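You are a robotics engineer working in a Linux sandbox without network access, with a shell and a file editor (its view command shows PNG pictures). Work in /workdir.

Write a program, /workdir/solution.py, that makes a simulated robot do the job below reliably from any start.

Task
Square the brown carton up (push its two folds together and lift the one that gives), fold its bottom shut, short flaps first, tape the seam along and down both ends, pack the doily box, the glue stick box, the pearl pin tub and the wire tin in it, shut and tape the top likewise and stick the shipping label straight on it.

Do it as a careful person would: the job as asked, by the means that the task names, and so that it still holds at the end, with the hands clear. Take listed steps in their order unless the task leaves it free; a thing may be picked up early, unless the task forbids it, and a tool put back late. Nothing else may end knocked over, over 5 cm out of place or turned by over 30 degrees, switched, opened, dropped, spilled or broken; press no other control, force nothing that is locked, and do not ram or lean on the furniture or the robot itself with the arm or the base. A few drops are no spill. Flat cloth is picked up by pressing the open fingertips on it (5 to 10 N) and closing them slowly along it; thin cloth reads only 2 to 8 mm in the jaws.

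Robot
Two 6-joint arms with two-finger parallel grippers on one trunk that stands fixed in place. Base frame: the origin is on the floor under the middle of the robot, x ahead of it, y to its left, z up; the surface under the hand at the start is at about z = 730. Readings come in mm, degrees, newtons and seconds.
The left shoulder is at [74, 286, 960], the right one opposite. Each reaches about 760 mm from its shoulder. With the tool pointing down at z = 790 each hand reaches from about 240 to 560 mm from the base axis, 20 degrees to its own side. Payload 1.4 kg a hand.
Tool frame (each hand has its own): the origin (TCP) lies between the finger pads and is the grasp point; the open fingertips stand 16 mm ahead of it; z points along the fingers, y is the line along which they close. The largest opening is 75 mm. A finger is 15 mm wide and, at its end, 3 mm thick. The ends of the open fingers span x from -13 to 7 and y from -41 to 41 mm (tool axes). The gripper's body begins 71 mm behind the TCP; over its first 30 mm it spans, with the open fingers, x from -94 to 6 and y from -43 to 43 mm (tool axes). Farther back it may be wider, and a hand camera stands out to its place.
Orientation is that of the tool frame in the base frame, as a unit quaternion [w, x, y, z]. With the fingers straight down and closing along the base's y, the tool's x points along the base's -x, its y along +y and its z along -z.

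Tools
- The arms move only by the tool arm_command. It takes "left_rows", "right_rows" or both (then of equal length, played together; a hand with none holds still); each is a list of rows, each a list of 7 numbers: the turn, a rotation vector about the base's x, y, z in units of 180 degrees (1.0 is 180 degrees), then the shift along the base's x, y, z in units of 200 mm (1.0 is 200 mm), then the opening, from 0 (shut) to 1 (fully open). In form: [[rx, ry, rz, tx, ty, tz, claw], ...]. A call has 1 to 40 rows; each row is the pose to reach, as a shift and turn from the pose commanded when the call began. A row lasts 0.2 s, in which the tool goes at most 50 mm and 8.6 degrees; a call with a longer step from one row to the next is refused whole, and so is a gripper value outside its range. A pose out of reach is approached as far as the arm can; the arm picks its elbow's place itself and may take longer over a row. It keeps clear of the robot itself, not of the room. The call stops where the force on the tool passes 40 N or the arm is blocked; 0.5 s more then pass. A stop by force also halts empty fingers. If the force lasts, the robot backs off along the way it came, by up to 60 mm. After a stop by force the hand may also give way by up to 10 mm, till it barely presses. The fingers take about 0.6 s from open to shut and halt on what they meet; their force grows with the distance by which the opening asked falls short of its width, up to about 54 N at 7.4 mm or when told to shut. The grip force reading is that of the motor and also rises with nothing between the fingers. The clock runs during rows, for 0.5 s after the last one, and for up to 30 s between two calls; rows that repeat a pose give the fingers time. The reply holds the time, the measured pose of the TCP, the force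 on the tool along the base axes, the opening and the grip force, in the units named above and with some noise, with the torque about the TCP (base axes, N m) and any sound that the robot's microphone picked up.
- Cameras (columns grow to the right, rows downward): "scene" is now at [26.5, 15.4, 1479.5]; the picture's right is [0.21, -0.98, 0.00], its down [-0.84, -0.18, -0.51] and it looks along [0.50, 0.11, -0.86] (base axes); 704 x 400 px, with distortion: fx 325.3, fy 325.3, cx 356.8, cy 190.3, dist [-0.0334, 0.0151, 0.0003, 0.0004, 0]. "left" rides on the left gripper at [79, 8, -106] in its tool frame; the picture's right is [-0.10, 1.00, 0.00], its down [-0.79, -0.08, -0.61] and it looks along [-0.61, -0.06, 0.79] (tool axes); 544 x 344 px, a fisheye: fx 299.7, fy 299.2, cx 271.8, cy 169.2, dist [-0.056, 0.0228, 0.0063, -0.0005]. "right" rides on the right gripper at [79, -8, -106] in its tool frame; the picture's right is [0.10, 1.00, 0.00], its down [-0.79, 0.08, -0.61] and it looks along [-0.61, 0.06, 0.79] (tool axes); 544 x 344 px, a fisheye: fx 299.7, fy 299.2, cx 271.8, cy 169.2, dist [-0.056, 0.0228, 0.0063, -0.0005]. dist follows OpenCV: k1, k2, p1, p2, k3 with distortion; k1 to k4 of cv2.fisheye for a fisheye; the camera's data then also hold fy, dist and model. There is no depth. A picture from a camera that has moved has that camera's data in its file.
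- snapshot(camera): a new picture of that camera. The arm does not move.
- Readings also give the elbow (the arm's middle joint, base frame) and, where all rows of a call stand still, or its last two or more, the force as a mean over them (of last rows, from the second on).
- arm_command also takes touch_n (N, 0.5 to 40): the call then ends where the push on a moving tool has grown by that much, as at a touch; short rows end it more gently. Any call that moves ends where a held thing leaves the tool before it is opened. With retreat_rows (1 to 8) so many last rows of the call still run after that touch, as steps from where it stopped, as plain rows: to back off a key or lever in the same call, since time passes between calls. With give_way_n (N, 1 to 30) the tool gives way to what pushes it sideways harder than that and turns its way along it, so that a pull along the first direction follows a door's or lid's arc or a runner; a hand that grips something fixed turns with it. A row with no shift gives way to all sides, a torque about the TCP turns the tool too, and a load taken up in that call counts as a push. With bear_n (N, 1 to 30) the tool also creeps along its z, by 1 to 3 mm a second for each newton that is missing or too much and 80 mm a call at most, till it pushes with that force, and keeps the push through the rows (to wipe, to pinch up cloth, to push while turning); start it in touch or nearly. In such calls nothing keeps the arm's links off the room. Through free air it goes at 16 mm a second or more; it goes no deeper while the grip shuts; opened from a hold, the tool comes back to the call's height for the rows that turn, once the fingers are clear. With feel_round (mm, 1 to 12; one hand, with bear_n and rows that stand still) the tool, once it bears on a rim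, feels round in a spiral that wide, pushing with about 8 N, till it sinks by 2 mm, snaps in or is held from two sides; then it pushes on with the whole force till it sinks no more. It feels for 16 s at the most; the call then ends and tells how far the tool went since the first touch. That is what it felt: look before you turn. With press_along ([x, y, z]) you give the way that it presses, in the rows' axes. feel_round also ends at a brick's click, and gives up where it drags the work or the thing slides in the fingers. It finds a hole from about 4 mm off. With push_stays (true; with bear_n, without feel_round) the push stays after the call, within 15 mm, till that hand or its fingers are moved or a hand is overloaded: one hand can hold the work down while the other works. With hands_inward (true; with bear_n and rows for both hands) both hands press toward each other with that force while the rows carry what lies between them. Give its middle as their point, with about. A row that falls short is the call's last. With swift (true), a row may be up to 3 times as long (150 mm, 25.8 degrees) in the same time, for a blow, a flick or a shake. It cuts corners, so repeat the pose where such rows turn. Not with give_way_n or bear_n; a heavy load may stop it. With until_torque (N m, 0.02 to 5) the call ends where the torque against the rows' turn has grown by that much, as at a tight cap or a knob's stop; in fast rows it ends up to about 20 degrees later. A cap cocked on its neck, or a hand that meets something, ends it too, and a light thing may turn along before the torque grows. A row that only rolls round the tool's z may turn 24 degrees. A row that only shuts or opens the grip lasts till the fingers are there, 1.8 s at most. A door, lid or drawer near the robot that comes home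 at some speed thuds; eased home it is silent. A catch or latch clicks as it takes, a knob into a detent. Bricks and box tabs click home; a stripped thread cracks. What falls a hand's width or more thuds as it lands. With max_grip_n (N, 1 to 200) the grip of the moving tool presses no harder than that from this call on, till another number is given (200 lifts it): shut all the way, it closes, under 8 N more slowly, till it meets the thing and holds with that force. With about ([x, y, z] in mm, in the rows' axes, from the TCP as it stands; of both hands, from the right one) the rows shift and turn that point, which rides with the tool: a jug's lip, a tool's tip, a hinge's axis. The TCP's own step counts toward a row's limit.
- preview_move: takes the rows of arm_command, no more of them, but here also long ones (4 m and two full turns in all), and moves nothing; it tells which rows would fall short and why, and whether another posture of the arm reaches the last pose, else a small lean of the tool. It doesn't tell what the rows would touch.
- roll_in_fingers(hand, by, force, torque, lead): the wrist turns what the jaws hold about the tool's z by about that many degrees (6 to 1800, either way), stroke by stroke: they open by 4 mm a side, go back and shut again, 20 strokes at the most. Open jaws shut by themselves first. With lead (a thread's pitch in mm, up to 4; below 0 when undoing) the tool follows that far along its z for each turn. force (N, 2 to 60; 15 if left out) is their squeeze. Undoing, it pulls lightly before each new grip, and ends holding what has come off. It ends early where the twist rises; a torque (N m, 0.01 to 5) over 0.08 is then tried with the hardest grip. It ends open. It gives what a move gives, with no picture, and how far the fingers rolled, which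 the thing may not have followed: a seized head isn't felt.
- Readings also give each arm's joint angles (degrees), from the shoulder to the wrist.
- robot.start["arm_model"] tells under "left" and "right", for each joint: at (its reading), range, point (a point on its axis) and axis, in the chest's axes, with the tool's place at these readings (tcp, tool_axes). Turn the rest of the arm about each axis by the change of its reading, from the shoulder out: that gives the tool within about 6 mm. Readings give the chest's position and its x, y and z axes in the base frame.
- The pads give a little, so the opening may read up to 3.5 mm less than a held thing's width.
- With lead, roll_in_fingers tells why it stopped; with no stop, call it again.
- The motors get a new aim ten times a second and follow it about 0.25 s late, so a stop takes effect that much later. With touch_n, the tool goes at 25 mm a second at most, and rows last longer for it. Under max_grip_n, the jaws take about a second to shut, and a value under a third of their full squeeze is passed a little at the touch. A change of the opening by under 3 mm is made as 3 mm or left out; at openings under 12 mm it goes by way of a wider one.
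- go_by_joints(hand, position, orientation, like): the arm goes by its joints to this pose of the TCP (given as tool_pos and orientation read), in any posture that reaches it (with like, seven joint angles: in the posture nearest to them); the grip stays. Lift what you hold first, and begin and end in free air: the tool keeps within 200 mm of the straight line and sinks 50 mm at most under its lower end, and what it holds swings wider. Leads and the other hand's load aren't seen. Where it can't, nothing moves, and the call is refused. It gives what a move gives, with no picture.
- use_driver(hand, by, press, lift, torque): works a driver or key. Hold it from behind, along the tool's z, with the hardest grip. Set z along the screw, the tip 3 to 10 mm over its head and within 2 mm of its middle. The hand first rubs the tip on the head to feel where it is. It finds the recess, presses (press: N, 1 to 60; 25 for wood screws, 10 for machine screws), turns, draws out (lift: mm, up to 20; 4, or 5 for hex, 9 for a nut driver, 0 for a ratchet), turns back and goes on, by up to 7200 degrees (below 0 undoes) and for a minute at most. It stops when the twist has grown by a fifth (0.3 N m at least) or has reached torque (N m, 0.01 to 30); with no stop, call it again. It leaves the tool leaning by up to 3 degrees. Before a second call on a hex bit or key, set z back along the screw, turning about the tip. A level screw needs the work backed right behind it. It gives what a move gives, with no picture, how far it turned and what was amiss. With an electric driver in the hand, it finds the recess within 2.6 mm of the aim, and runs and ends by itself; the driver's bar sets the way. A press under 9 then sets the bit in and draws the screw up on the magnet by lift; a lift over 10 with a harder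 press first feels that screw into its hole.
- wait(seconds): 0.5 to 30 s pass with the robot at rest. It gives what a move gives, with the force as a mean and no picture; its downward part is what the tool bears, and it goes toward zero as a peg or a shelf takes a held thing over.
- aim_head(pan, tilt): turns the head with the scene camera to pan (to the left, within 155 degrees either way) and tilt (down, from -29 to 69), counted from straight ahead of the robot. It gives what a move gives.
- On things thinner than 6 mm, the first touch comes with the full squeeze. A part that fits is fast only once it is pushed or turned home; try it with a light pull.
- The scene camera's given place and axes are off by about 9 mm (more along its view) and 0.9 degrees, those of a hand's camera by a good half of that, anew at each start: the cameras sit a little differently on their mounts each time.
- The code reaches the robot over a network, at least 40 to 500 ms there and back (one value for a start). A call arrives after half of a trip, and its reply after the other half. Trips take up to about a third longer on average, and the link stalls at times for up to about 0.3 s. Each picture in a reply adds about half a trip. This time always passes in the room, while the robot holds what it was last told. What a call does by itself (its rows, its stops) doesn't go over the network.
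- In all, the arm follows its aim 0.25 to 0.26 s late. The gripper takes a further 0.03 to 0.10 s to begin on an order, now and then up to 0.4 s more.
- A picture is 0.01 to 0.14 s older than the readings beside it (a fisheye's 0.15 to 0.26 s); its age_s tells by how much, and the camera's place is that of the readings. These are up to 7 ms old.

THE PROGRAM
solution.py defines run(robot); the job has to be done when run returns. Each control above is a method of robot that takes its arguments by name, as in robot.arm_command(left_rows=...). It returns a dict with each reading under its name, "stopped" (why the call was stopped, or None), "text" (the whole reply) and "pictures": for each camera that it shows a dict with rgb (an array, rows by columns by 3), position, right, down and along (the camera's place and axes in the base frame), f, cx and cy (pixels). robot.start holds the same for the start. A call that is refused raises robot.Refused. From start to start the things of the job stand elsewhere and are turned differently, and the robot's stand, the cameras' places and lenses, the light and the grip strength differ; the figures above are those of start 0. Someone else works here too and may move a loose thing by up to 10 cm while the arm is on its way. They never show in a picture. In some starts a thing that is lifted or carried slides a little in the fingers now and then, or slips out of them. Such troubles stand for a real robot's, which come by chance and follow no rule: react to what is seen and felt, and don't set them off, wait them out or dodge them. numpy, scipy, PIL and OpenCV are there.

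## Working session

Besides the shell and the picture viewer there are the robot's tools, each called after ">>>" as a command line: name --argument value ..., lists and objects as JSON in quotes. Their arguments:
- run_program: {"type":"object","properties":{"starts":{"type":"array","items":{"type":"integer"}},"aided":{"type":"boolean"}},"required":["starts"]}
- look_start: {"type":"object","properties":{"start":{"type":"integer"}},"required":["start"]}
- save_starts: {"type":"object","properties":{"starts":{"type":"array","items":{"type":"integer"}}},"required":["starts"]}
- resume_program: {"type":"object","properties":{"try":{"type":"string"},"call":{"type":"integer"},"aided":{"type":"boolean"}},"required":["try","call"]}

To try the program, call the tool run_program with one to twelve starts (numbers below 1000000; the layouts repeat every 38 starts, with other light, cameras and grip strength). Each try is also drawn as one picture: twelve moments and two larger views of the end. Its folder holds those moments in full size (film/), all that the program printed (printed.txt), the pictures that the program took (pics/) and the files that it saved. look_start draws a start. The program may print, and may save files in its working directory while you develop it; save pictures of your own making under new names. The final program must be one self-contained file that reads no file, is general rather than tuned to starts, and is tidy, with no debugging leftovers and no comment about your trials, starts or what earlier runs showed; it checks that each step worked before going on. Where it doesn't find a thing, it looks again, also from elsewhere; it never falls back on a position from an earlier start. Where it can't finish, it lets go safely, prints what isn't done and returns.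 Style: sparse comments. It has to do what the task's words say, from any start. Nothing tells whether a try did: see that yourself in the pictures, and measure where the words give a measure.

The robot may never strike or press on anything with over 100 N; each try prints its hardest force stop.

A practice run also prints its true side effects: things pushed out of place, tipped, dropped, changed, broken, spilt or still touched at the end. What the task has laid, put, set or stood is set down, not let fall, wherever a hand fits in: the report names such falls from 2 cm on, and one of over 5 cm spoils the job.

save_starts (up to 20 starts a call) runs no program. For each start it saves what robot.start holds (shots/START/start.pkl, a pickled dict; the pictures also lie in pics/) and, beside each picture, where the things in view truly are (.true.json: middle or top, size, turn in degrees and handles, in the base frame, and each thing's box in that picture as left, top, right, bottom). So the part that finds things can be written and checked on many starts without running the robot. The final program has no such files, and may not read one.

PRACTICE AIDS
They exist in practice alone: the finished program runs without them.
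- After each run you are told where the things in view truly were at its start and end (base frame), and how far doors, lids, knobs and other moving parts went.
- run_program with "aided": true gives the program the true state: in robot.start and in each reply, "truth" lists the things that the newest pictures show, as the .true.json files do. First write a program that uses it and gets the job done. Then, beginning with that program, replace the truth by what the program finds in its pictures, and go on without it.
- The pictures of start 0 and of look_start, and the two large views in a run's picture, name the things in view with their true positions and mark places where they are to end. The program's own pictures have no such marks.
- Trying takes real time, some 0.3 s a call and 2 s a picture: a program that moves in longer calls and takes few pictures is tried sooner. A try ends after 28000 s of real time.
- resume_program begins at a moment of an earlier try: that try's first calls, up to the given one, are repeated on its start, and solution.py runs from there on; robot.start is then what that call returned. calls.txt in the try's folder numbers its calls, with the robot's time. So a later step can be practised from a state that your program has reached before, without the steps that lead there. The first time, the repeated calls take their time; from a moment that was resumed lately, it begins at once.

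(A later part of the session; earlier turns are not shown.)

```bash
cd /workdir/dev; cat pack.py main.py dbg.py
```

```text
from tape import *

HAND_FOR = {DOILIES: 'left', GLUE: 'left', TUB: 'right', TIN: 'right'}
# In the carton: the middle along and across, the height of the bed, and the hand's pitch and roll.
BED = {GLUE: (-22, 37, FLOOR, -3, 18), DOILIES: (-30, -20, FLOOR, -3, -8),
       TIN: (-62, -16, FLOOR + 32, -4, -3), TUB: (-4, -16, FLOOR + 32, -2, -3)}
OFF_CENTRE = {GLUE: (17, 6, -5), DOILIES: (25,), TUB: (0,), TIN: (0,)}
GRIP_HEIGHT = {GLUE: 23, DOILIES: 30, TUB: 29, TIN: 24}
UPRIGHT, ANY_PITCH = (-3, 2, 7), (-25, -15, -3, *range(5, 51, 5), 53, 56, 58)


def wide(name):
    return min(75, SIZE[name][1] + 22)


class Packer(Dragger):
    held = None  # the item in a hand: its name, and its middle and axes in the tool's frame

    def grasps(self, name, c, yaw, pitches, blocks):
        """The hand's poses for taking an item at this place among these prisms, the best first."""
        kin = self.rig.kin[HAND_FOR[name]]
        ahead = bearing(c - kin.base)
        found = []
        for way, pitch in product(ahead + np.arange(-90, 91, 15) if name in ROUND else (yaw, yaw + 180), pitches):
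            R = down(way, pitch)
            offsets = (-2, -7, -12, -16) if pitch > 15 else OFF_CENTRE[name]
            for off in offsets:
                p = c + heading(way) * off + Z * max(GRIP_HEIGHT[name], pitch - 31)
                margin = kin.margin(p, R)
                if margin > 5 and kin.margin(p + Z * 45, R) > 2:
                    room = min(clearance(p + Z * up, R, wide(name), blocks) for up in (0, 45))
                    if room > 3:
                        found.append((min(margin, 18) + 2 * min(room, 14) - abs(pitch + 3) / 2 - abs(wrap(way - ahead)) / 30
                                      - (2.5 if pitch > 15 else 1) * (offsets[0] - off), p, R))
                        break
        return [g[1:] for g in sorted(found, key=lambda g: -g[0])]

    def take(self, name, p, R):
        rig, h = self.rig, HAND_FOR[name]
        c, yaw = self.eyes.places[name]
        high = Z * max(170, self.eyes.blocks(POSTER)[:, 6].max() + 20)
        rig.follow({h: [(*rig.eased(h, p + high, R), 75), rig.eased(h, p + Z * 90, R, 6), (p + Z * 45, R)]}, step=40, spin=8)
        seen, turned = self.eyes.confirm(h, name, np.interp(-R[2, 2], (0.6, 0.9), (0.3, 0.75)))
        T = turn(Z, 0 if name in ROUND else turned - yaw)
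        p, R = seen + T @ (p - c), T @ R
        aim = p + rig.lag(h) * [1, 1, 0]
        if not rig.feel(h, [(aim + Z * 35, R, wide(name)), (aim, R, wide(name))], 12, 7):
            rig.settle(h, p, step=4, touch_n=12)
        if rig.pose(h)[0][2] > p[2] + 7:
            raise Upset(f'the hand met something over the {name}')
        rig.grip(h, 0, 7)
        rig.grip(h, 0, 18)
        if not -8 < rig.opening(h) - SIZE[name][1] < 4:
            raise Upset(f"the {name} isn't in the fingers")
        p, R = rig.pose(h)
        self.eyes.places[name] = seen, bearing(R[:, 1]) - 90
        self.held = name, R.T @ (seen + Z * SIZE[name][2] / 2 - p) * [1, 0, 1], R.T @ turn(Z, self.eyes.places[name][1])
        rig.move(h, p + Z * 25, R, step=12, carrying=True)

    def holding(self, c, yaw):
        """The hand's pose with the held item standing at this place."""
        name, middle, frame_in_hand = self.held
        R = turn(Z, yaw) @ frame_in_hand.T
        return c + Z * SIZE[name][2] / 2 - R @ middle, R

    def headroom(self, goal):
        """The least height at which the held item gets to a pose of the hand, or None."""
        name, middle, frame_in_hand = self.held
        h = HAND_FOR[name]
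        blocks = self.eyes.blocks(name)
        base = block(0, 0, *SIZE[name][:2], *[-SIZE[name][2] / 2] * 2) @ frame_in_hand.T + middle
        start = self.rig.aim[h][0] - Z * 25, self.rig.aim[h][1]
        for up in (25, 50, 75, 95):
            way = [(p + Z * up, R) for p, R in (blend(start, goal, t) for t in np.linspace(0, 1, 9))]
            if all(self.rig.kin[h].margin(p, R) > 1 and clearance(p, R, SIZE[name][1], blocks) > 3
                   and gaps(p + base @ R.T, blocks).min() > 6 for p, R in way[1:]):
                return up
        return None

    def spot(self, room, later):
        """A place (c, yaw, height on the way) for the held item, where it can best be taken from among the later prisms."""
        name = self.held[0]
        kin, blocks = self.rig.kin[HAND_FOR[name]], self.eyes.blocks(name)
        here, spots = self.eyes.places[name][0], []
        for c in GRID[::4, ::4][room[::4, ::4] > SIZE[name][1] / 2 + 10]:
            reach = np.linalg.norm((c - kin.base)[:2])
            for aside in (0, -30, 30, -60, 60) if 230 < reach < 660 else ():
                yaw = bearing(c - kin.base) + aside
                free = room[cells(footprint(prisms(name, c, yaw), 30))].min()
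                if free > 8:
                    spots.append((np.linalg.norm(c - here) / 5 + 2 * max(0, reach - 500) + 2 * max(0, 290 - c[0])
                                  + 2 * max(0, 32 - free) + abs(aside) / 4, c, yaw))
        usable = []
        for _, c, yaw in sorted(spots, key=lambda s: s[0])[:800]:
            p, R = self.holding(c, yaw)
            if kin.margin(p, R) > 6 and clearance(p, R, wide(name), blocks) > 5 and (up := self.headroom((p, R))):
                usable.append((c, yaw, up))
                if self.grasps(name, c, yaw, UPRIGHT, later):
                    return usable[-1]
                if len(usable) > 40:
                    break
        return usable[0] if usable else None

    def set_down(self, c, yaw, up):
        rig, name = self.rig, self.held[0]
        h = HAND_FOR[name]
        p, R = self.holding(c, yaw)
        rig.follow({h: [(rig.aim[h][0] + Z * (up - 25), rig.aim[h][1]), (p + Z * up, R), (p + Z * 15, R)]}, step=25, carrying=True)
        rig.feel(h, [(p - Z * 3, R)], 6, 9, 4)
        rig.grip(h, wide(name))
        self.held = None
        self.eyes.places[name] = c, yaw
        rig.rise(h, 120)

    def relocate(self, name, avoid, later):
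        """Moves an item to bare table outside the prisms to avoid; returns whether it could."""
        eyes = self.eyes
        eyes.survey([name])
        c, yaw = eyes.places[name]
        own = gaps(GRID, prisms(name, c, yaw)) < 32
        room = room_in((eyes.bare | own & eyes.extent) & (gaps(GRID, np.vstack([avoid, eyes.blocks(name)])) > 10))
        ways = self.grasps(name, c, yaw, ANY_PITCH, eyes.blocks(name))
        if not ways:
            return False
        self.take(name, *ways[0])
        spot = self.spot(room, later)
        self.set_down(*spot or (*eyes.places[name], 25))
        self.home(HAND_FOR[name])
        return spot is not None

    def draw_out(self, name):
        """Draws an item that can't be picked up well to where it can; returns whether it could."""
        blocks = self.eyes.blocks(name)
        for pitches in (UPRIGHT, ANY_PITCH[::2]):
            if plan := self.drag_plan(name, self.eyes.places[name][0] + Z * SIZE[name][2],
                                      lambda *at: self.grasps(name, *at, pitches, blocks), blocks):
                self.drag(name, *plan)
                self.home()
                return True
        return False

    def stow(self, c, yaw, check):
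        """Lowers the held item into the open carton."""
        rig = self.rig
        name, middle, frame_in_hand = self.held
        h = HAND_FOR[name]
        u, v = axes(yaw)
        along, across, bed, pitch, roll = BED[name]
        R = turn(u, roll) @ down(yaw, pitch)
        along += OFF_CENTRE[name][0] - np.clip(-np.dot(frame_in_hand[:, 0], middle), min(OFF_CENTRE[name]), OFF_CENTRE[name][0])
        low = np.abs((R @ frame_in_hand)[2]) @ vec(*SIZE[name]) / 2
        p = c + u * along + v * across + Z * (bed + low) - R @ middle

        def over(height):
            aside = v * across * np.interp(height, (0, 20, 130), (0, -0.1, -0.9))
            lean = turn(u, roll * np.interp(height, (35, 130), (1, 0)))
            return rig.eased(h, p + Z * height + aside, lean @ down(yaw, pitch * np.interp(height, (45, 100), (1, 0))), 6)

        top = 190 - bed
        rig.follow({h: [rig.eased(h, rig.aim[h][0] * [1, 1, 0] + Z * (p[2] + top + 10), rig.aim[h][1]), over(top)]}, carrying=True)
        check()
        rig.follow({h: [over(height) for height in (150, 130, 100, 70, 45)]}, step=14, carrying=True)
        p = p + rig.lag(h) * [0.7, 0.7, 0]
        rig.feel(h, [over(height) for height in (25, 12, -4)], 8, 16)
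        if rig.pose(h)[0][2] > p[2] + 14:
            rig.follow({h: [over(height) for height in (45, 70, 100, 130, top)]}, step=20, carrying=True)
            raise Upset(f'the {name} caught on something in the carton')
        rig.grip(h, SIZE[name][1] + 8)
        self.held = None
        rig.follow({h: [over(height) for height in (20, 45, 70, 100, 130, top)]}, step=20)

    def packed(self, name, c, yaw):
        """Whether the hand's camera shows the item in the carton; if so, it is struck off the things on the table."""
        rig, h = self.rig, HAND_FOR[name]
        rig.move(h, *rig.eased(h, c + Z * 215 - heading(yaw) * 40, down(yaw), 6), 75, step=40)
        view = self.eyes.view(h)
        self.home(h)
        inside = c + block(0, 0, LENGTH, WIDTH, FLOOR, SHORT_HEIGHT) @ turn(Z, yaw).T
        colour, pts = PARTS[name][0]
        if view.inside(colour, inside)[0] > 0.15 * view.inside(colour, c + pts)[2]:
            del self.eyes.places[name]
        return name not in self.eyes.places


class Labeller(Hands):
    def pinch(self, centre, way, pitch):
        """The left hand's pose, jaws above each other, on the near end of a label that points this way."""
        u, v = axes(way)
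        R = down(way + 40, pitch) @ turn(Z, 90)
        return centre - u * 44 - v * 15 - R[:, 2] * 13, R

    def take_label(self):
        """Returns the hand's pitch, and its pose in the label's frame."""
        rig, eyes = self.rig, self.eyes
        c, yaw = eyes.places[LABEL]
        pitch = max(range(64, 50, -3), key=lambda pitch: min(rig.kin['left'].margin(*self.pinch(c + Z * 75, yaw + 90, pitch)), 8))
        p, R = self.pinch(c + Z * 75, yaw + 90, pitch)
        ahead = heading(yaw + 130)
        rig.follow({'left': [(*rig.eased('left', p - ahead * 70 + Z * 90, R), 50), (p - ahead * 50 + Z * 20, R)]}, step=40, spin=8)
        c, yaw = eyes.confirm('left', LABEL, 0.4)
        p, R = self.pinch(c + Z * 75, yaw + 90, pitch)
        rig.move('left', p - ahead * 25 + Z * 5, R, 26, step=8)
        rig.move('left', p + rig.lag('left'), step=5, touch_n=10)
        rig.grip('left', 0)
        u, T = heading(yaw + 90), turn(Z, yaw + 90)
        p, R = rig.pose('left')
        hold = T.T @ (p - c - Z * 75) * [1, 1, 0] + Z * 13 * math.cos(math.radians(pitch)), T.T @ R
        rig.follow({'left': [(p + Z * up - u * back, R) for up, back in ((8, 20), (28, 60), (110, 70))]}, step=8)
        return hold

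    def lay_label(self, c, yaw, hold):
        """Lays the held label on the carton's top, far end first, and pins it with the right hand."""
        rig = self.rig
        u, v = axes(yaw)
        T = turn(Z, yaw)
        middle = c - v * 22 + Z * (LOW + BOARD / 2)
        p, R = middle + T @ hold[0] + Z * 7 - u * 10 - v * 4, T @ hold[1]
        upright_hand = down(yaw + 90, 12, 12)

        def finger(along, across, up, force=0):
            tip = middle + u * along + v * across + Z * up
            return *self.press('right', tip - upright_hand[:, 2] * 16, upright_hand, -Z * force, tip), 0

        rig.follow({'left': [rig.eased('left', p + Z * 125 + u * 20, R, 6), (p + Z * 80 + u * 20, R)]}, step=25)
        rig.follow({'left': [(p + Z * up + u * ahead, R) for up, ahead in ((60, 14), (40, 8), (20, 2), (2, 0))]}, step=8)
        rig.follow({'right': [finger(60, -20, 110), finger(28, 0, 25)]}, step=40)
        rig.move('right', *finger(28, 0, 4, 5), step=6)
        self.bear('right', 8)
        back = -heading(yaw + 40)
        rig.follow({'left': [(p + Z * 5, R, 12)] * 2})
        rig.follow({'left': [(p + back * away + Z * up, R) for away, up in ((15, 6), (40, 8), (70, 50))]}, step=6)

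        def holder(up, force=0):
            R, tip = down(yaw, 32, -40), middle - u * 80 + v * 75 + Z * up
            return *self.press('left', tip - R[:, 2] * 16, R, -Z * force, tip), 0

        rig.follow({'left': [(p + back * 60 + v * 90 + Z * 90, R), holder(70), holder(15)]})
        rig.move('left', *holder(6, 12), step=6)
        self.bear('left', 12)
        level = np.dot(rig.pose('right')[0] + upright_hand[:, 2] * 16 - middle, Z)
        path = []
        for across in (0, -15, 15, -30, 30):
            for along in (52, -52):
                path += [finger(0, across, level + 8), finger(0, across, level, 5), finger(along, across, level, 5),
                         finger(along, across, level + 8)]
        rig.follow({'right': [finger(28, 0, level + 8), *path, finger(0, 0, 50)]}, step=14)
        rig.follow({'left': [holder(40)]})

    def label_seen(self, c, yaw):
        """The label on the carton's top: its turn against the carton and the share of it that is seen."""
        view = self.eyes.look()

        def model(x):
            return [('paper', c + (block(0, 0, 114, 76, 0, 0) @ turn(Z, x[2]).T + vec(*x[:2], LOW + 3)) @ turn(Z, yaw).T)]

        x = view.match(model, [(0, -22, 0)], (8, 8, 5))
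        right, _, area = view.cover(model(x))
        return x[2], right / area
from pack import *


class Job(Folder, Taper, Packer, Labeller):
    def __init__(self, rig):
        super().__init__(rig, Eyes(rig))
        self.carton = None  # its place and skew when last seen
        self.gun_home = self.gun_park = None
        self.gathered = set()

    def attempt(self, step, *args, times=7):
        """Runs a step again, from a fresh look, as often as it is upset."""
        for _ in range(times):
            try:
                return step(*args)
            except Upset as upset:
                reason = str(upset)
                self.withdraw()
        raise Stuck(reason)

    def withdraw(self):
        """Puts down what is held, frees the fingers and brings both hands home."""
        rig = self.rig
        for _ in range(3):
            try:
                rig.wait(1.5)
                if self.held and rig.opening(HAND_FOR[self.held[0]]) > SIZE[self.held[0]][1] - 8:
                    h, (c, way) = HAND_FOR[self.held[0]], self.eyes.places[self.held[0]]
                    p, R = self.holding(c, way)
                    rig.follow({h: [rig.eased(h, p + Z * max(25, rig.aim[h][0][2] - p[2]), R), (p + Z * 25, R)]})
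                    self.set_down(c, way, 25)
                self.held = None
                if self.hold and rig.opening('right') > 10:
                    rig.rise('right', 80)
                    self.park_gun()
                self.hold_gun(None)
                rig.follow({h: [(*rig.pose(h), min(75, rig.opening(h) + 12))] * 2 for h in HANDS}, max_grip_n=200)
                rig.follow({h: [(rig.aim[h][0] + Z * 30 - rig.aim[h][1][:, 2] * 25, rig.aim[h][1])] if rig.aim[h][0][2] < 990
< truncated lines 297-573 >
...rray(r[h+'_tool_pos'])-s.last[h+'_tool_pos']
                if np.abs(d).max()>4: log(f'  #{s.n} anchor {h} moved {d}',where())
            elif name not in('snapshot','preview_move','aim_head'):
                s.last=r
                hs=[h for h in HANDS if h+'_rows' in k or k.get('hand')==h]
                o={a:b for a,b in k.items() if not a.endswith('_rows') and a not in ('like','position','orientation','hand')}
                line=f'  #{s.n} {where()} {o if o else ""} '
                for h in hs or HANDS:
                    line+=f"{h[0].upper()} {np.array(r[h+'_tool_pos'])} F{np.array(r[h+'_ft_force'])} o{r[h+'_opening']} "
                known=('left_','right_','chest','head','time','text','truth','pictures','stopped','heard')
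                ex={a:b for a,b in r.items() if not a.startswith(known) and 'joints allow' not in a}
                bad=any('out of reach' in a or 'leant' in a for a in r) or bool(r['stopped'] and 'as much as was asked' not in r['stopped'])
                log(line, (r['stopped'] or '').replace('; the commanded pose now lies on the row\'s line, as far along as the tool got',' [line]').replace('the force on the tool changed by as much as was asked','touch'), ex or '',show=bad)
            return r
        return g
def load_cam(path):
    d=json.load(open(path+'.json')); d['rgb']=cv2.imread(path+'.png')[...,::-1]
    return Camera(d,os.path.basename(path).split('_')[1])
def rectify(cam,z,x0,x1,y0,y1,s=2.0,grid=50):
    xs=np.arange(x1,x0,-1/s); ys=np.arange(y1,y0,-1/s)
    P=np.stack([*np.meshgrid(xs,ys,indexing='ij'),np.full((len(xs),len(ys)),z)],-1)
    px=cam.project(P).astype(np.float32)
    im=cv2.remap(np.ascontiguousarray(cam.rgb[...,::-1]),px[...,0],px[...,1],cv2.INTER_CUBIC)
    if grid:
        ov=im.copy()
        for x in np.arange(math.ceil(x0/grid)*grid,x1,grid):
            r=int((x1-x)*s); cv2.line(ov,(0,r),(im.shape[1],r),(255,255,255),1); cv2.putText(im,str(int(x)),(0,r-2),0,0.4,(0,0,255),1); cv2.putText(ov,str(int(x)),(0,r-2),0,0.4,(0,0,255),1)
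        for y in np.arange(math.ceil(y0/grid)*grid,y1,grid):
            c=int((y1-y)*s); cv2.line(ov,(c,0),(c,im.shape[0]),(255,255,255),1); cv2.putText(im,str(int(y)),(c+1,10),0,0.4,(0,0,255),1); cv2.putText(ov,str(int(y)),(c+1,10),0,0.4,(0,0,255),1)
        im=cv2.addWeighted(im,0.6,ov,0.4,0)
    return im
def tile(ims,c):
    H=max(i.shape[0] for i in ims); W=max(i.shape[1] for i in ims); rows=(len(ims)+c-1)//c
    m=np.zeros((rows*H,c*W,3),np.uint8)
    for k,i in enumerate(ims): m[k//c*H:k//c*H+i.shape[0],k%c*W:k%c*W+i.shape[1]]=i
    return m
def carton_state(T):
    o=[]; c=T.get('brown carton')
    if c: o.append(f"c{[round(x) for x in c['centre']]} y{c['yaw']:.0f} t{c['tilt']}")
    for n,t in sorted(T.items()):
        if 'now' in t and abs(t['now'])>1.5 and 'back wall' not in n and 'right wall' not in n: o.append(''.join(w[0] for w in n.split()[2:])+f"={t['now']:.0f}")
    return ' '.join(o)
def true_carton(T):
    """place as the shapes count it"""
    t=T['brown carton']; skew=T.get('brown carton left wall',{}).get('now',2.0); c=vec(*t['centre'][:2],730); z=t['centre'][2]; yaw=t['yaw']
    if z<745 and t['tilt'] is not None and 'brown carton left top flap' in T and 'brown carton right top flap' in T and skew<20:
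        yaw=bearing(np.subtract(T['brown carton right top flap']['centre'],T['brown carton left top flap']['centre']))
    if z<745 or z>865: return c,yaw,skew
    if z<800: return c-heading(yaw+180-skew)*71.75,yaw,180-skew
    return c+heading(yaw+skew)*71.75,yaw,skew
def offline_kin(s=2):
    st=pickle.load(open(f'/workdir/shots/{s}/start.pkl','rb'))
    return {h:Kinematics(st['arm_model'][h],np.array(st['chest position'])) for h in HANDS}
def hand_points(jaws=75):
    g=jaws/2; P=[]
    for s in(-1,1):
        for x,z,t in((7,16,3),(-8,16,3),(-29,-5,10),(-50,-27,16),(-72,-36,19),(-94,-45,23),(-94,-60,23),(7,-60,23),(7,-48,23),(7,-16,13)):
            P+=[(x,s*g,z),(x,s*(g+t),z)]
        P+=[(x,s*43,z) for x in(-94,-44,6) for z in(-60,-82)]
        P+=[(95,s*20,-119),(79,s*20,-103),(79,s*20,-135),(40,0,-117)]
    P+=[(-44+30*math.cos(a),30*math.sin(a),z) for a in np.arange(0,6.2,.785) for z in(-120,-165,-210)]
    return np.array(P,float)
def plate_clear(p,R,jaws=75):
    P=p+hand_points(jaws)@R.T
    return np.maximum(P[:,0]-160,P[:,2]-862).min()
def arm_spheres(kin,p,R,jaws):
    q,P=kin.solve(p,R)
    if q is None: return None
    _,_,ax,_=kin.forward(q); s,el,j4,w=P; d=unit(w-j4); n=ax[1]; a5=np.cross(d,n)
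    L=lambda a,b,k: [a+(b-a)*t for t in np.linspace(0,1,k)]
    o=[(c,33.3) for c in L(w+a5*68+d*5.6,w+d*5.6,3)]+[(c,36) for c in L(j4,el,14)]+[(c,40) for c in L(el,s,10)]+[(el+unit(np.cross(j4-el,n))*25,85)]+[(j4+n*s*12+a5*3.6,43.3) for s in(-1,1)]
    o+=[(c,24) for c in L(w,p+R@vec(-44,0,-100),4)]+[(p+R@vec(a,s*40,-69),5) for a in np.linspace(-87,-3,4) for s in(-1,0,1)]
    o+=[(c,6) for s in(-1,1) for c in L(p+R@vec(0,s*(jaws/2+2),8),p+R@vec(-15,s*(jaws/2+12),-45),3)+[p+R@vec(-50,s*(jaws/2+12),-40),p+R@vec(-84,s*(jaws/2+12),-50)]]
    o+=[(p+R@vec(79,0,-119),16),(p+R@vec(40,0,-117),10),(p+R@vec(-88,0,-100),10)]
    return np.array([a for a,b in o]),np.array([b for a,b in o])
GUN_SPHERES=np.array([(x,-17,0,17) for x in range(-145,-20,20)]+[(36.5+36*math.cos(a),10+36*math.sin(a),z,17) for a in np.arange(0,6.2,.785) for z in(-12,12)]+[(140.5,-49.5,z,13) for z in(-16,16)]+[(105,-30,z,13) for z in(-16,16)])
def arm_gap(K,left,right,hold=None):
    A=arm_spheres(K['left'],*left);B=arm_spheres(K['right'],*right)
    if A is None or B is None: return -99
    if hold is not None:
        B=np.vstack([B[0],right[0]+(GUN_SPHERES[:,:3]-hold[0])@hold[1]@right[1].T]),np.r_[B[1],GUN_SPHERES[:,3]]
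    return (np.linalg.norm(A[0][:,None]-B[0],axis=2)-A[1][:,None]-B[1]).min()

VIEWS={}
def watch(spy):
    """Logs what the eyes find beside the truth."""
    def wrap_(cls,name,after):
        f=getattr(cls,name); f=getattr(f,'plain',f)
        def g(s,*a,**k):
            t=time.process_time()
            try: r=f(s,*a,**k)
            except (Upset,Stuck) as e:
                after(s,a,e,time.process_time()-t); raise
            after(s,a,r,time.process_time()-t); return r
        g.plain=f; setattr(cls,name,g)
    def err(name,at):
        t=spy.truth.get(TRUTH_NAME.get(name))
        if not t: return ''
        c,yaw=(true_carton(spy.truth)[:2] if name==FLAT else (vec(*t['centre']),t['yaw']))
        return f"err {(at[0]-c)[:2]} {0 if name in ROUND else wrap(at[1]-yaw,180):.1f}"+('' if t['name'] in spy.fresh else ' (old)')+(f" TILT {t['tilt']}" if name!=FLAT and (t['tilt'] or 0)>8 and name!=GUN else '')
    TRACE[:]=[lambda *a: log('  ~',*a)]
    play=getattr(Rig.play,'plain',Rig.play)
    def checked(s,tracks,*a,**k):
        at={h:(*s.aim[h],s.jaws[h]) for h in HANDS}; m=99; gap=pl=999; n=len(next(iter(tracks.values())))
        for i in sorted({*range(0,n,2),n-1}):
            for h,t in tracks.items(): at[h]=t[i]; m=min(m,s.kin[h].margin(*t[i][:2])); pl=min(pl,plate_clear(*t[i]))
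            if np.linalg.norm(at['left'][0]-at['right'][0])<450: gap=min(gap,arm_gap(s.kin,at['left'],at['right'],spy.job.hold))
        if m<3 or gap<8 or pl<8: log(f'  ? #{spy.n+1} {where()} margin {m:.0f} gap {gap:.0f} plate {pl:.0f}')
        return play(s,tracks,*a,**k)
    checked.plain=play; Rig.play=checked
    def snap(s,a,cam,dt): VIEWS[spy.n]=dict(name=cam.name,p=cam.p,R=cam.R,truth={k:v for k,v in spy.truth.items() if k in spy.fresh},where=where(),hands={h:(*s.pose(h),s.opening(h)) for h in HANDS})
    wrap_(Rig,'snap',snap)
    wrap_(View,'locate',lambda s,a,r,dt: log(f'@{spy.n} locate {a[0]} worth {r[0]:.2f} {r[1]}',err(a[0],place(r[1])),f'{dt:.1f}s'))
    wrap_(Eyes,'confirm',lambda s,a,r,dt: log(f'@{spy.n} confirm {a[1]}',r if isinstance(r,Exception) else '',err(a[1],s.places[a[1]])))
    def carton_(s,a,r,dt):
        o=''
        if 'brown carton' in spy.truth:
            c,yaw,sk=true_carton(spy.truth); o=f'err {(r[0]-c)[:2]} {wrap(r[1]-yaw,180):.1f} {r[2]-sk:.1f} | '+carton_state(spy.truth)
        log(f'@{spy.n} carton {r[0][:2]} {r[1]:.1f} skew {r[2]:.1f} {r[3]} agree {r[4]:.2f}',o,f'{dt:.1f}s')
    wrap_(Eyes,'carton',carton_)
    wrap_(Eyes,'expect',lambda s,a,r,dt: log(f'@{spy.n} expect',r if isinstance(r,Exception) else r-vec(*a[1][:2],a[2]),carton_state(spy.truth)))
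    wrap_(Eyes,'solve',lambda s,a,r,dt: log(f'@{spy.n} solve',r if isinstance(r,Exception) else f'{r[1]:.2f} {r[0]}',f'{dt:.1f}s'))
    for cls,name in ((Taper,'taped'),(Packer,'packed'),(Labeller,'label_seen'),(Taper,'parking'),(Dragger,'drag_plan'),(Packer,'spot'),(Job,'squaring_place')):
        if hasattr(cls,name): wrap_(cls,name,lambda s,a,r,dt,name=name: log(f'@{spy.n} {name}',np.round(r,2).tolist() if name in('taped','label_seen') and not isinstance(r,Exception) else r,f'{dt:.1f}s',show=name in('taped','label_seen')))
    for cls in (Upset,Stuck):
        def init(s,*a,cls=cls): Exception.__init__(s,*a); log(f'!! #{spy.n} {cls.__name__}',*[str(x)[:110] for x in a],where(),show=True)
        cls.__init__=init
def state_line(spy):
    T=spy.truth; o=carton_state(T)
    if 'brown carton' in T:
        c,yaw,_=true_carton(T); u,v=axes(yaw)
        for n in (*SIZE,LABEL):
            t=T.get(n)
            if t and np.linalg.norm(t['centre'][:2]-c[:2])<110: d=t['centre']-c; o+=f" | {n.split()[0]} {d@u:.0f},{d@v:.0f},{d[2]:.0f} y{wrap(t['yaw']-yaw,180):.0f} t{t['tilt']}"
    return o
def save(job,spy,name):
    rig=job.rig; keep=rig.robot,rig.state; rig.robot=None; rig.state={k:v for k,v in rig.state.items() if k!='pictures'}
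    pickle.dump(dict(job=job,n=spy.n,truth=spy.truth),open(f'ck_{name}.pkl','wb')); rig.robot,rig.state=keep
def begin(robot,ck=None):
    spy=Spy(robot); watch(spy)
    if not ck: spy.job=Job(Rig(spy)); return spy,spy.job
    run,name=ck.split('/')
    d=pickle.load(open(run_dir(run)+f'/ck_{name}.pkl','rb'))
    job=spy.job=d['job']; fresh=Job(Rig.__new__(Rig)); job.__dict__={**fresh.__dict__,**job.__dict__}; job.eyes.__dict__={**fresh.eyes.__dict__,**job.eyes.__dict__}; job.rig.robot=spy; job.home=job.rig.home; job.rig.heard=''
    if 'left_tool_pos' in robot.start: job.rig.state=robot.start
    spy.n=d['n']; spy.truth={**d['truth'],**spy.truth}
    return spy,job
def finish():
    open('log.txt','w').write('\n'.join(LOG)+'\n'); pickle.dump(VIEWS,open('views.pkl','wb')); LOG.clear(); VIEWS.clear()
def debug_run(robot,ck=None,last=99,brief=False,upset=0,before=None):
    spy,job=begin(robot,ck); first=int(ck.split('/')[1]) if ck else 0
    try:
        if before: before(job)
        if upset:
            rig=job.rig; spy.n=upset
            for h in HANDS: rig.aim[h],rig.order[h],rig.jaws[h]=rig.pose(h),rig.reading(h),rig.opening(h)
            job.withdraw()
        for k,(name,*step) in enumerate(job.steps()):
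            if k<first: continue
            save(job,spy,k)
            log(f'== {k} {name} call {spy.n} t{spy.time:.0f} |',state_line(spy),show=not brief)
            if k>last: break
            job.attempt(*step)
        else: log('== done call',spy.n,f't{spy.time:.0f}',state_line(spy),show=True)
    except Stuck: log('STUCK in',k,name,state_line(spy),show=True)
    except Exception: log(traceback.format_exc()[-1500:],show=True)
    finally: finish()
def run_dir(run): return sorted(glob.glob(f'/workdir/runs/{run}_*' if '_' not in run else f'/workdir/runs/{run.replace("_","_start")}'))[-1]
def old_cam(run,n):
    d=run_dir(run); V=pickle.load(open(d+'/views.pkl','rb')); rec=V[n]
    files=sorted((f for f in glob.glob(f"{d}/pics/*.png") if not os.path.basename(f).startswith('000')),key=lambda f:int(os.path.basename(f).split('_')[0]))
    cam=load_cam(files[len(files)-len(V)+list(V).index(n)][:-4]); cam.p,cam.R=rec['p'],rec['R']; assert cam.name==rec['name']
    return cam,rec
def old_job(run,k=None):
    d=run_dir(run)
    return pickle.load(open(sorted(glob.glob(d+'/ck_*.pkl'),key=os.path.getmtime)[-1] if k is None else f'{d}/ck_{k}.pkl','rb'))['job']
def old_view(run,n):
    """The View of call n of a run, with its calibrated pose and record."""
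    cam,rec=old_cam(run,n); tints=old_job(run).eyes.tints
    return View(cam,tints[cam.name] if cam.name in tints else table_tint([cam])),rec

class DryRobot:
    """Follows each command perfectly."""
    Refused=Halt
class DryRig(Rig):
    def __init__(s,start=2,verbose=1):
        s.kin=offline_kin(start); s.aim=dict(HOME); s.jaws={h:75. for h in HANDS}; s.verbose=verbose; s.worst=[99,999,999]; s.state={}; s.robot=None; s.heard=''; s.job=None
    def pose(s,h): return s.aim[h]
    def force(s,h): return Z*0
    def opening(s,h): return s.jaws[h]
    def wait(s,t): pass
    def home(s,*hands):
        for h in hands or HANDS: s.follow({h:[s.eased(h,s.aim[h][0]+Z*max(0,1000-s.aim[h][0][2]),s.aim[h][1]),HOME[h]]})
    def play(s,tracks,**o):
        m={h:99 for h in tracks}; gap=999; pl=999
        for i in range(len(next(iter(tracks.values())))):
            for h,t in tracks.items():
                s.aim[h],s.jaws[h]=t[i][:2],t[i][2]; m[h]=min(m[h],s.kin[h].margin(*t[i][:2])); pl=min(pl,plate_clear(*t[i]))
            gap=min(gap,arm_gap(s.kin,*[(*s.aim[h],s.jaws[h]) for h in HANDS],s.job.hold))
        s.worst=[min(s.worst[0],*m.values()),min(s.worst[1],gap),min(s.worst[2],pl)]
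        if s.verbose and (s.verbose>1 or min(m.values())<8 or gap<25 or pl<15):
            print('  ',where(),{h[0]:round(v) for h,v in m.items()},'gap',round(gap),'plate',round(pl))
class DryEyes(Eyes):
    def expect(s,*a,**k): pass
    def confirm(s,h,name,trust=0): return s.places[name]
def dry(start=2,verbose=1,press=False):
    rig=DryRig(start,verbose); job=Job(rig); job.eyes=DryEyes(rig); rig.job=job; job.bear=lambda h,f: 0.0
    if not press: job.press=lambda h,p,R,*a: (p,R)
    return job

def spy_gun(pictures=True):
    """After each stroke with the gun: its true pose in the carton's frame."""
    follow=getattr(Rig.follow,'plain',Rig.follow)
    def f(s,paths,*a,**k):
        r=follow(s,paths,*a,**k); spy=s.robot; w=where()
        if w.startswith(('draw','tape:')) and 'right' in paths and spy.job.hold:
            cam=s.snap('scene'); T=spy.truth; g=T['teal tape gun']; c,yaw,_=true_carton(T); u,v=axes(yaw)
            top=c+Z*((TALL if T['brown carton']['centre'][2]>820 else LOW)+BOARD/2)
            d=vec(*g['handles'][0])-g['centre']; t=math.degrees(math.atan2(-d@u,d[2]))+math.degrees(math.atan2(17,94))*-1
            x=-tilted(Z,-u,t); y=cross(-v,x); at=g['centre']+x*ROLLER[0]+y*ROLLER[1]-top
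            p,R=s.pose('right'); G=R@spy.job.hold[1].T; est=p+G@(ROLLER-spy.job.hold[0])-top
            log(f'  g#{spy.n} {w} true {vec(at@u,at@v,at[2])} tilt {t:.0f} side {math.degrees(math.asin(unit(d)@v)):.0f} | est {vec(est@u,est@v,est[2])} tilt {math.degrees(math.atan2(G[:,0]@u,-G[2,0])):.0f} | F{s.force("right")@np.column_stack([u,v,Z])} ',show=True)
        return r
    f.plain=follow; Rig.follow=f
```

```bash
cd /workdir/dev; cat main.py; sed -n 1,50p dbg.py
```

```text
from pack import *


class Job(Folder, Taper, Packer, Labeller):
    def __init__(self, rig):
        super().__init__(rig, Eyes(rig))
        self.carton = None  # its place and skew when last seen
        self.gun_home = self.gun_park = None
        self.gathered = set()

    def attempt(self, step, *args, times=7):
        """Runs a step again, from a fresh look, as often as it is upset."""
        for _ in range(times):
            try:
                return step(*args)
            except Upset as upset:
                reason = str(upset)
                self.withdraw()
        raise Stuck(reason)

    def withdraw(self):
        """Puts down what is held, frees the fingers and brings both hands home."""
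        rig = self.rig
        for _ in range(3):
            try:
                rig.wait(1.5)
                if self.held and rig.opening(HAND_FOR[self.held[0]]) > SIZE[self.held[0]][1] - 8:
                    h, (c, way) = HAND_FOR[self.held[0]], self.eyes.places[self.held[0]]
                    p, R = self.holding(c, way)
                    rig.follow({h: [rig.eased(h, p + Z * max(25, rig.aim[h][0][2] - p[2]), R), (p + Z * 25, R)]})
                    self.set_down(c, way, 25)
                self.held = None
                if self.hold and rig.opening('right') > 10:
                    rig.rise('right', 80)
                    self.park_gun()
                self.hold_gun(None)
                rig.follow({h: [(*rig.pose(h), min(75, rig.opening(h) + 12))] * 2 for h in HANDS}, max_grip_n=200)
                rig.follow({h: [(rig.aim[h][0] + Z * 30 - rig.aim[h][1][:, 2] * 25, rig.aim[h][1])] if rig.aim[h][0][2] < 990
                            else [rig.aim[h]] for h in HANDS}, step=12)
                return self.home()
            except Upset:
                continue

    def fitted(self, shape, view, loose=()):
        """A shape of the carton fitted to the picture, near its last place or else wherever there is card."""
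        eyes = self.eyes
        found = eyes.carton(shape, [self.carton], loose, view)
        if found[4] < 0.6:
            c, yaw, skew = self.carton
            middle = corners(shape(*self.carton, *[loose][:len(loose) > 0])).mean(0)
            blobs = [at for at, _ in view.blobs('card', middle[2] - TABLE, 1500) if eyes.on_table(at)]
            for at in blobs:
                guesses = [(c + (at - middle) * [1, 1, 0], yaw + more, skew) for more in (-30, 0, 30)]
                guesses += [(c, yaw, other) for other in (2, 30, 80) if shape is lying]
                found = max(found, eyes.carton(shape, guesses, loose, view), key=lambda fit: fit[4])
        return found

    def see(self, shape, loose=()):
        """Looks whether the carton has this shape, and keeps its place if so."""
        found = self.fitted(shape, self.eyes.look(), loose)
        if found[4] < 0.45:
            return None
        self.carton = found[:3]
        return found

    def standing(self, level, flaps, goal=None):
        """Where the upright carton is; it is brought to the goal first if it stands far from that."""
        for _ in range(3):
            found = self.see(lambda c, yaw, skew, flaps: upright(c, yaw, skew, level, flaps), flaps)
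            if not found:
                raise Stuck("the carton doesn't stand as it should")
            c, yaw, skew = self.carton
            self.eyes.places[CARTON] = c, yaw
            if goal is None or (apart((c, yaw), (goal, YAW)) < (vec(15, 6) if goal is FINISH else vec(26, 9))).all():
                return found
            self.slide(c, yaw, goal, level - 40, lambda: self.eyes.expect(lambda *at: upright(*at, level, flaps), c, yaw, skew))
            self.carton = goal, YAW, skew
            self.home()
        raise Upset("the carton can't be brought to its place")

    def at_packing(self, name):
        """The prisms that will stand about when this item is packed."""
        gone = list(BED)[:list(BED).index(name) + 1]
        gun = prisms(GUN, *self.gun_park or self.gun_home)
        return np.vstack([self.eyes.blocks(*gone, GUN, FLAT, CARTON), gun, prisms(CARTON, PACKING, YAW)])

    def make_way(self, zone, gather=False):
        """Moves the items out of the zone; with gather, also those that couldn't be taken from straight above."""
        eyes = self.eyes
        items = [name for name in SIZE if name in eyes.places]
        eyes.survey(items)
        for last in (False, True):
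            for name in sorted(items, key=lambda name: eyes.places[name][0][0]):
                inside = gaps(footprint(prisms(name, *eyes.places[name])), zone).min() < 10
                if inside or gather and name not in self.gathered and not self.grasps(name, *eyes.places[name], UPRIGHT, self.at_packing(name)):
                    if self.relocate(name, zone, self.at_packing(name)):
                        self.gathered.add(name)
                    elif inside and last:
                        raise (Upset if self.draw_out(name) else Stuck)(f"the {name} can't be moved out of the way")

    def get_ready(self):
        eyes = self.eyes
        self.home()
        eyes.survey([FLAT])
        eyes.calibrate()
        eyes.survey([FLAT, GUN, LABEL, POSTER, *SIZE])
        self.gun_home = eyes.places[GUN]
        self.carton = *eyes.places[FLAT], 2.0

    def squaring_place(self):
        """Near the usual one, with room for the hands beside what must stay where it is."""
        fixed = footprint(self.eyes.blocks(FLAT, *SIZE))
        spots = [(SQUARING[0] + vec(x, y, 0), SQUARING[1] + more) for x in (0, -12, 12) for y in range(0, 121, 10) for more in (0, -6, 6)]
        return max(spots, key=lambda at: 4 * min(gaps(fixed, squaring_zone(*at, 58)).min(), 14) - np.dot(apart(at, SQUARING), (0.3, 1)))

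    def square(self):
        eyes = self.eyes
        for _ in range(5):
            if not self.see(lying):
                raise Stuck("the carton doesn't lie as it should")
            c, yaw, skew = self.carton
            eyes.places[FLAT] = c, yaw
            if skew > 55:
                return
            goal = self.squaring_place()
            way = [prisms(FLAT, c + (goal[0] - c) * t, yaw + (goal[1] - yaw) * t) for t in (0.25, 0.5, 0.75)]
            self.make_way(np.vstack([*way, squaring_zone(*goal, 35), turning_zone()]))
            if (apart((c, yaw), goal) < vec(16, 6)).all():
                self.square_up(c, yaw)
                self.carton = c, yaw, 80.0
            else:
                self.slide_flat(c, yaw, *goal)
                self.carton = *goal, 2.0
            self.home()
        raise Stuck("the carton can't be squared up")

    def stand(self):
        self.eyes.places.pop(FLAT, None)
        if self.see(lying):
            c, yaw, skew = self.carton
            self.stand_up(c, yaw, TALL, BENCH, lambda: self.eyes.expect(lying, c, yaw, skew))
            self.home()
        self.carton = BENCH, YAW, 85.0
        self.standing(TALL, OPEN)

    def shut_flaps(self, level, goal):
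        self.shut(*self.standing(level, OPEN, goal)[:3], level)
        self.home()
        self.carton = *self.carton[:2], 90.0
        self.standing(level, SPRUNG)

    def park(self):
        """Gets the gun to lie, out of the carton's way, so that it can be taken with the grip for taping."""
        eyes = self.eyes
        for _ in range(6):
            gun, lie = eyes.find(GUN), eyes.lies[GUN]
            fixed = eyes.blocks(GUN, *SIZE)
            if self.gun_park and (apart(gun, self.gun_park) < vec(18, 6)).all():
                if lie == GUN:
                    return
                self.take_gun(FLIPPING_GRIP)
                self.flip_gun(gun[1])
                self.lay_gun(self.gun_park)
            elif grips := self.gun_grips(gun, lie, fixed):
                self.gun_park, grip = self.parking(self.gun_park or gun, grips)
                hands = under([gun_grip(gun, grip), gun_grip(self.gun_park, TAPING_GRIP)], 35)
                self.make_way(np.vstack([prisms(GUN, *self.gun_park), prisms(lie, *self.gun_park), hands, turning_zone()]), gather=True)
                self.take_gun(grip)
                self.carry_gun(self.gun_park)
                self.lay_gun(self.gun_park)
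            elif plan := self.drag_plan(GUN, vec(*prisms(lie, *gun)[1, :2], TABLE + 57), lambda *at: self.gun_grips(at, lie, fixed), fixed):
                way = [prisms(lie, gun[0] + plan[-1] * t, gun[1]) for t in np.linspace(0.2, 1, 5)]
                self.make_way(np.vstack([*way, turning_zone()]))
                self.drag(GUN, *plan)
            else:
                break
            self.home()
        raise Stuck("the tape gun can't be got at")

    def park_gun(self):
        p, R = gun_grip(self.gun_park, self.hold)
        self.rig.move('right', *self.rig.eased('right', p + Z * 200, R, 6), carrying=True)
        self.lay_gun(self.gun_park)

    def tape_seam(self, level, goal):
        self.standing(level, SPRUNG)
        self.park()
        c, yaw, _, flaps, _ = self.standing(level, SPRUNG, goal)
        self.take_gun(TAPING_GRIP)
        self.tape(c, yaw, level, flaps)
        self.park_gun()
        self.home()
        if min(self.taped(*self.standing(level, SHUT)[:2], level)) < 0.75:
            raise Upset("the tape doesn't run along the whole seam and down both ends")

    def turn_over(self):
        eyes = self.eyes

        def on_end(*at):
            return upright(*at, TALL, SHUT)

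        for _ in range(10):
            view = eyes.look()
            (c, yaw, skew, _, agreement), shape = max(((self.fitted(shape, view), shape) for shape in (on_end, tipped)),
                                                      key=lambda fit: fit[0][4])
            if agreement < 0.45:
                raise Stuck("the carton doesn't stand as it should")
            self.carton = c, yaw, skew
            if shape is on_end and seam_share(view, c, yaw, TALL) < 0.5:
                return
            check = partial(eyes.expect, shape, c, yaw, skew)
            due, height = (BENCH, 105) if shape is on_end else (HALFWAY, 73)
            if (apart((c, yaw), (due, YAW)) > vec(26, 9)).any():
                self.slide(c, yaw, due, height, check)
            elif shape is on_end:
                self.tip(c, yaw, check)
                due = HALFWAY
            else:
                self.stand_up(c, yaw, LOW, PACKING, check)
                due = PACKING
            self.carton = due, YAW, 90.0
            self.home()
        raise Stuck("the carton can't be turned over")

    def pack(self, name):
        eyes = self.eyes
        for _ in range(6):
            c, yaw, skew = self.standing(LOW, OPEN, PACKING)[:3]
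            if not eyes.note(eyes.look(), name) or gaps(eyes.places[name][0], prisms(CARTON, c, yaw)) < 12:
                if self.packed(name, c, yaw):
                    return
                eyes.find(name)
            if ways := self.grasps(name, *eyes.places[name], UPRIGHT, eyes.blocks(name)):
                self.take(name, *ways[0])
                self.stow(c, yaw, lambda: eyes.expect(lambda *at: upright(*at, LOW, OPEN), c, yaw, skew))
                if self.packed(name, c, yaw):
                    return
            elif not self.relocate(name, prisms(CARTON, c, yaw), eyes.blocks(name)) and not self.draw_out(name):
                break
        raise Stuck(f"the {name} can't be brought into the carton")

    def return_gun(self):
        eyes = self.eyes
        self.park()
        blocks = eyes.blocks(GUN)
        for grip in self.gun_grips(eyes.places[GUN], GUN, blocks):
            if self.gun_fits(self.gun_home, grip, blocks) >= 0:
                self.take_gun(grip)
                self.carry_gun(self.gun_home)
                self.lay_gun(self.gun_home)
                self.home()
                if (apart(eyes.find(GUN), self.gun_home) > vec(25, 12)).any():
                    raise Upset("the tape gun isn't back at its place")
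                return

    def label(self):
        c, yaw = self.standing(LOW, SHUT, FINISH)[:2]
        self.eyes.find(LABEL)
        self.lay_label(c, yaw, self.take_label())
        self.home()
        self.label_seen(*self.standing(LOW, SHUT)[:2])

    def steps(self):
        return [('finding the things', self.get_ready),
                ('squaring the carton up', self.square),
                ('standing the carton up', self.stand),
                ('folding the bottom shut', self.shut_flaps, TALL, BENCH),
                ('getting the tape gun ready', self.park),
                ('taping the bottom', self.tape_seam, TALL, BENCH),
                ('turning the carton over', self.turn_over),
                *((f'packing the {name}', self.pack, name) for name in BED),
                ('folding the top shut', self.shut_flaps, LOW, FINISH),
                ('taping the top', self.tape_seam, LOW, FINISH),
                ('putting the tape gun back', self.return_gun),
                ('sticking the label on', self.label)]


def run(robot):
    job = Job(Rig(robot))
    steps = job.steps()
    for k, (_, *step) in enumerate(steps):
        try:
            job.attempt(*step)
        except (Stuck, robot.Refused) as reason:
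            job.withdraw()
            print(f'Stopped: {reason}. Not done:', ', '.join(step[0] for step in steps[k:]))
            return
    print('The carton is packed, taped and labelled.')
from main import *
import pickle, os, json, glob, sys, time, traceback, inspect
np.set_printoptions(precision=1, suppress=True, linewidth=200)
TRUTH_NAME={UPTURNED_GUN:'teal tape gun',DOILIES:DOILIES,GLUE:GLUE,TUB:TUB,TIN:TIN,GUN:'teal tape gun',LABEL:LABEL,FLAT:'brown carton'}
class Halt(Exception): pass
LOG=[]
def log(*a,show=False):
    line=' '.join(str(x) for x in a); LOG.append(line)
    if show: print(line)
def where():
    f=[x for x in inspect.stack(0) if x.filename.endswith(('job.py','tape.py','pack.py','main.py','eyes.py'))]
    return '<'.join(f'{x.function}:{x.lineno}' for x in f[:2])
class Spy:
    """Wraps the robot: logs each call, keeps truth."""
    def __init__(s, robot):
        s.r=robot; s.start=robot.start; s.Refused=robot.Refused; s.n=0; s.truth={}; s.fresh=set(); s.time=0; s.peak=0
        s._t(robot.start)
    def _t(s,r):
        if r.get('pictures'): s.fresh={t['name'] for t in r.get('truth',[]) or []}
        for t in r.get('truth',[]) or []: s.truth[t['name']]=t
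    def __getattr__(s,name):
        f=getattr(s.r,name)
        def g(**k):
            r=f(**k); s.n+=1; s._t(r); s.time=r.get('time',s.time)
            if r.get('heard'): log(f'  #{s.n} HEARD',r['heard'],where(),show=not set(map(str,np.ravel(r['heard'])))<={'rip','snap'} and 'thud' in str(r['heard']))
            if name=='go_by_joints':
                h=k['hand']; d=np.array(r[h+'_tool_pos'])-s.last[h+'_tool_pos']
                if np.abs(d).max()>4: log(f'  #{s.n} anchor {h} moved {d}',where())
            elif name not in('snapshot','preview_move','aim_head'):
                s.last=r
                hs=[h for h in HANDS if h+'_rows' in k or k.get('hand')==h]
                o={a:b for a,b in k.items() if not a.endswith('_rows') and a not in ('like','position','orientation','hand')}
                line=f'  #{s.n} {where()} {o if o else ""} '
                for h in hs or HANDS:
                    line+=f"{h[0].upper()} {np.array(r[h+'_tool_pos'])} F{np.array(r[h+'_ft_force'])} o{r[h+'_opening']} "
                known=('left_','right_','chest','head','time','text','truth','pictures','stopped','heard')
                ex={a:b for a,b in r.items() if not a.startswith(known) and 'joints allow' not in a}
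                bad=any('out of reach' in a or 'leant' in a for a in r) or bool(r['stopped'] and 'as much as was asked' not in r['stopped'])
                log(line, (r['stopped'] or '').replace('; the commanded pose now lies on the row\'s line, as far along as the tool got',' [line]').replace('the force on the tool changed by as much as was asked','touch'), ex or '',show=bad)
            return r
        return g
def load_cam(path):
    d=json.load(open(path+'.json')); d['rgb']=cv2.imread(path+'.png')[...,::-1]
    return Camera(d,os.path.basename(path).split('_')[1])
def rectify(cam,z,x0,x1,y0,y1,s=2.0,grid=50):
    xs=np.arange(x1,x0,-1/s); ys=np.arange(y1,y0,-1/s)
    P=np.stack([*np.meshgrid(xs,ys,indexing='ij'),np.full((len(xs),len(ys)),z)],-1)
    px=cam.project(P).astype(np.float32)
    im=cv2.remap(np.ascontiguousarray(cam.rgb[...,::-1]),px[...,0],px[...,1],cv2.INTER_CUBIC)
    if grid:
```

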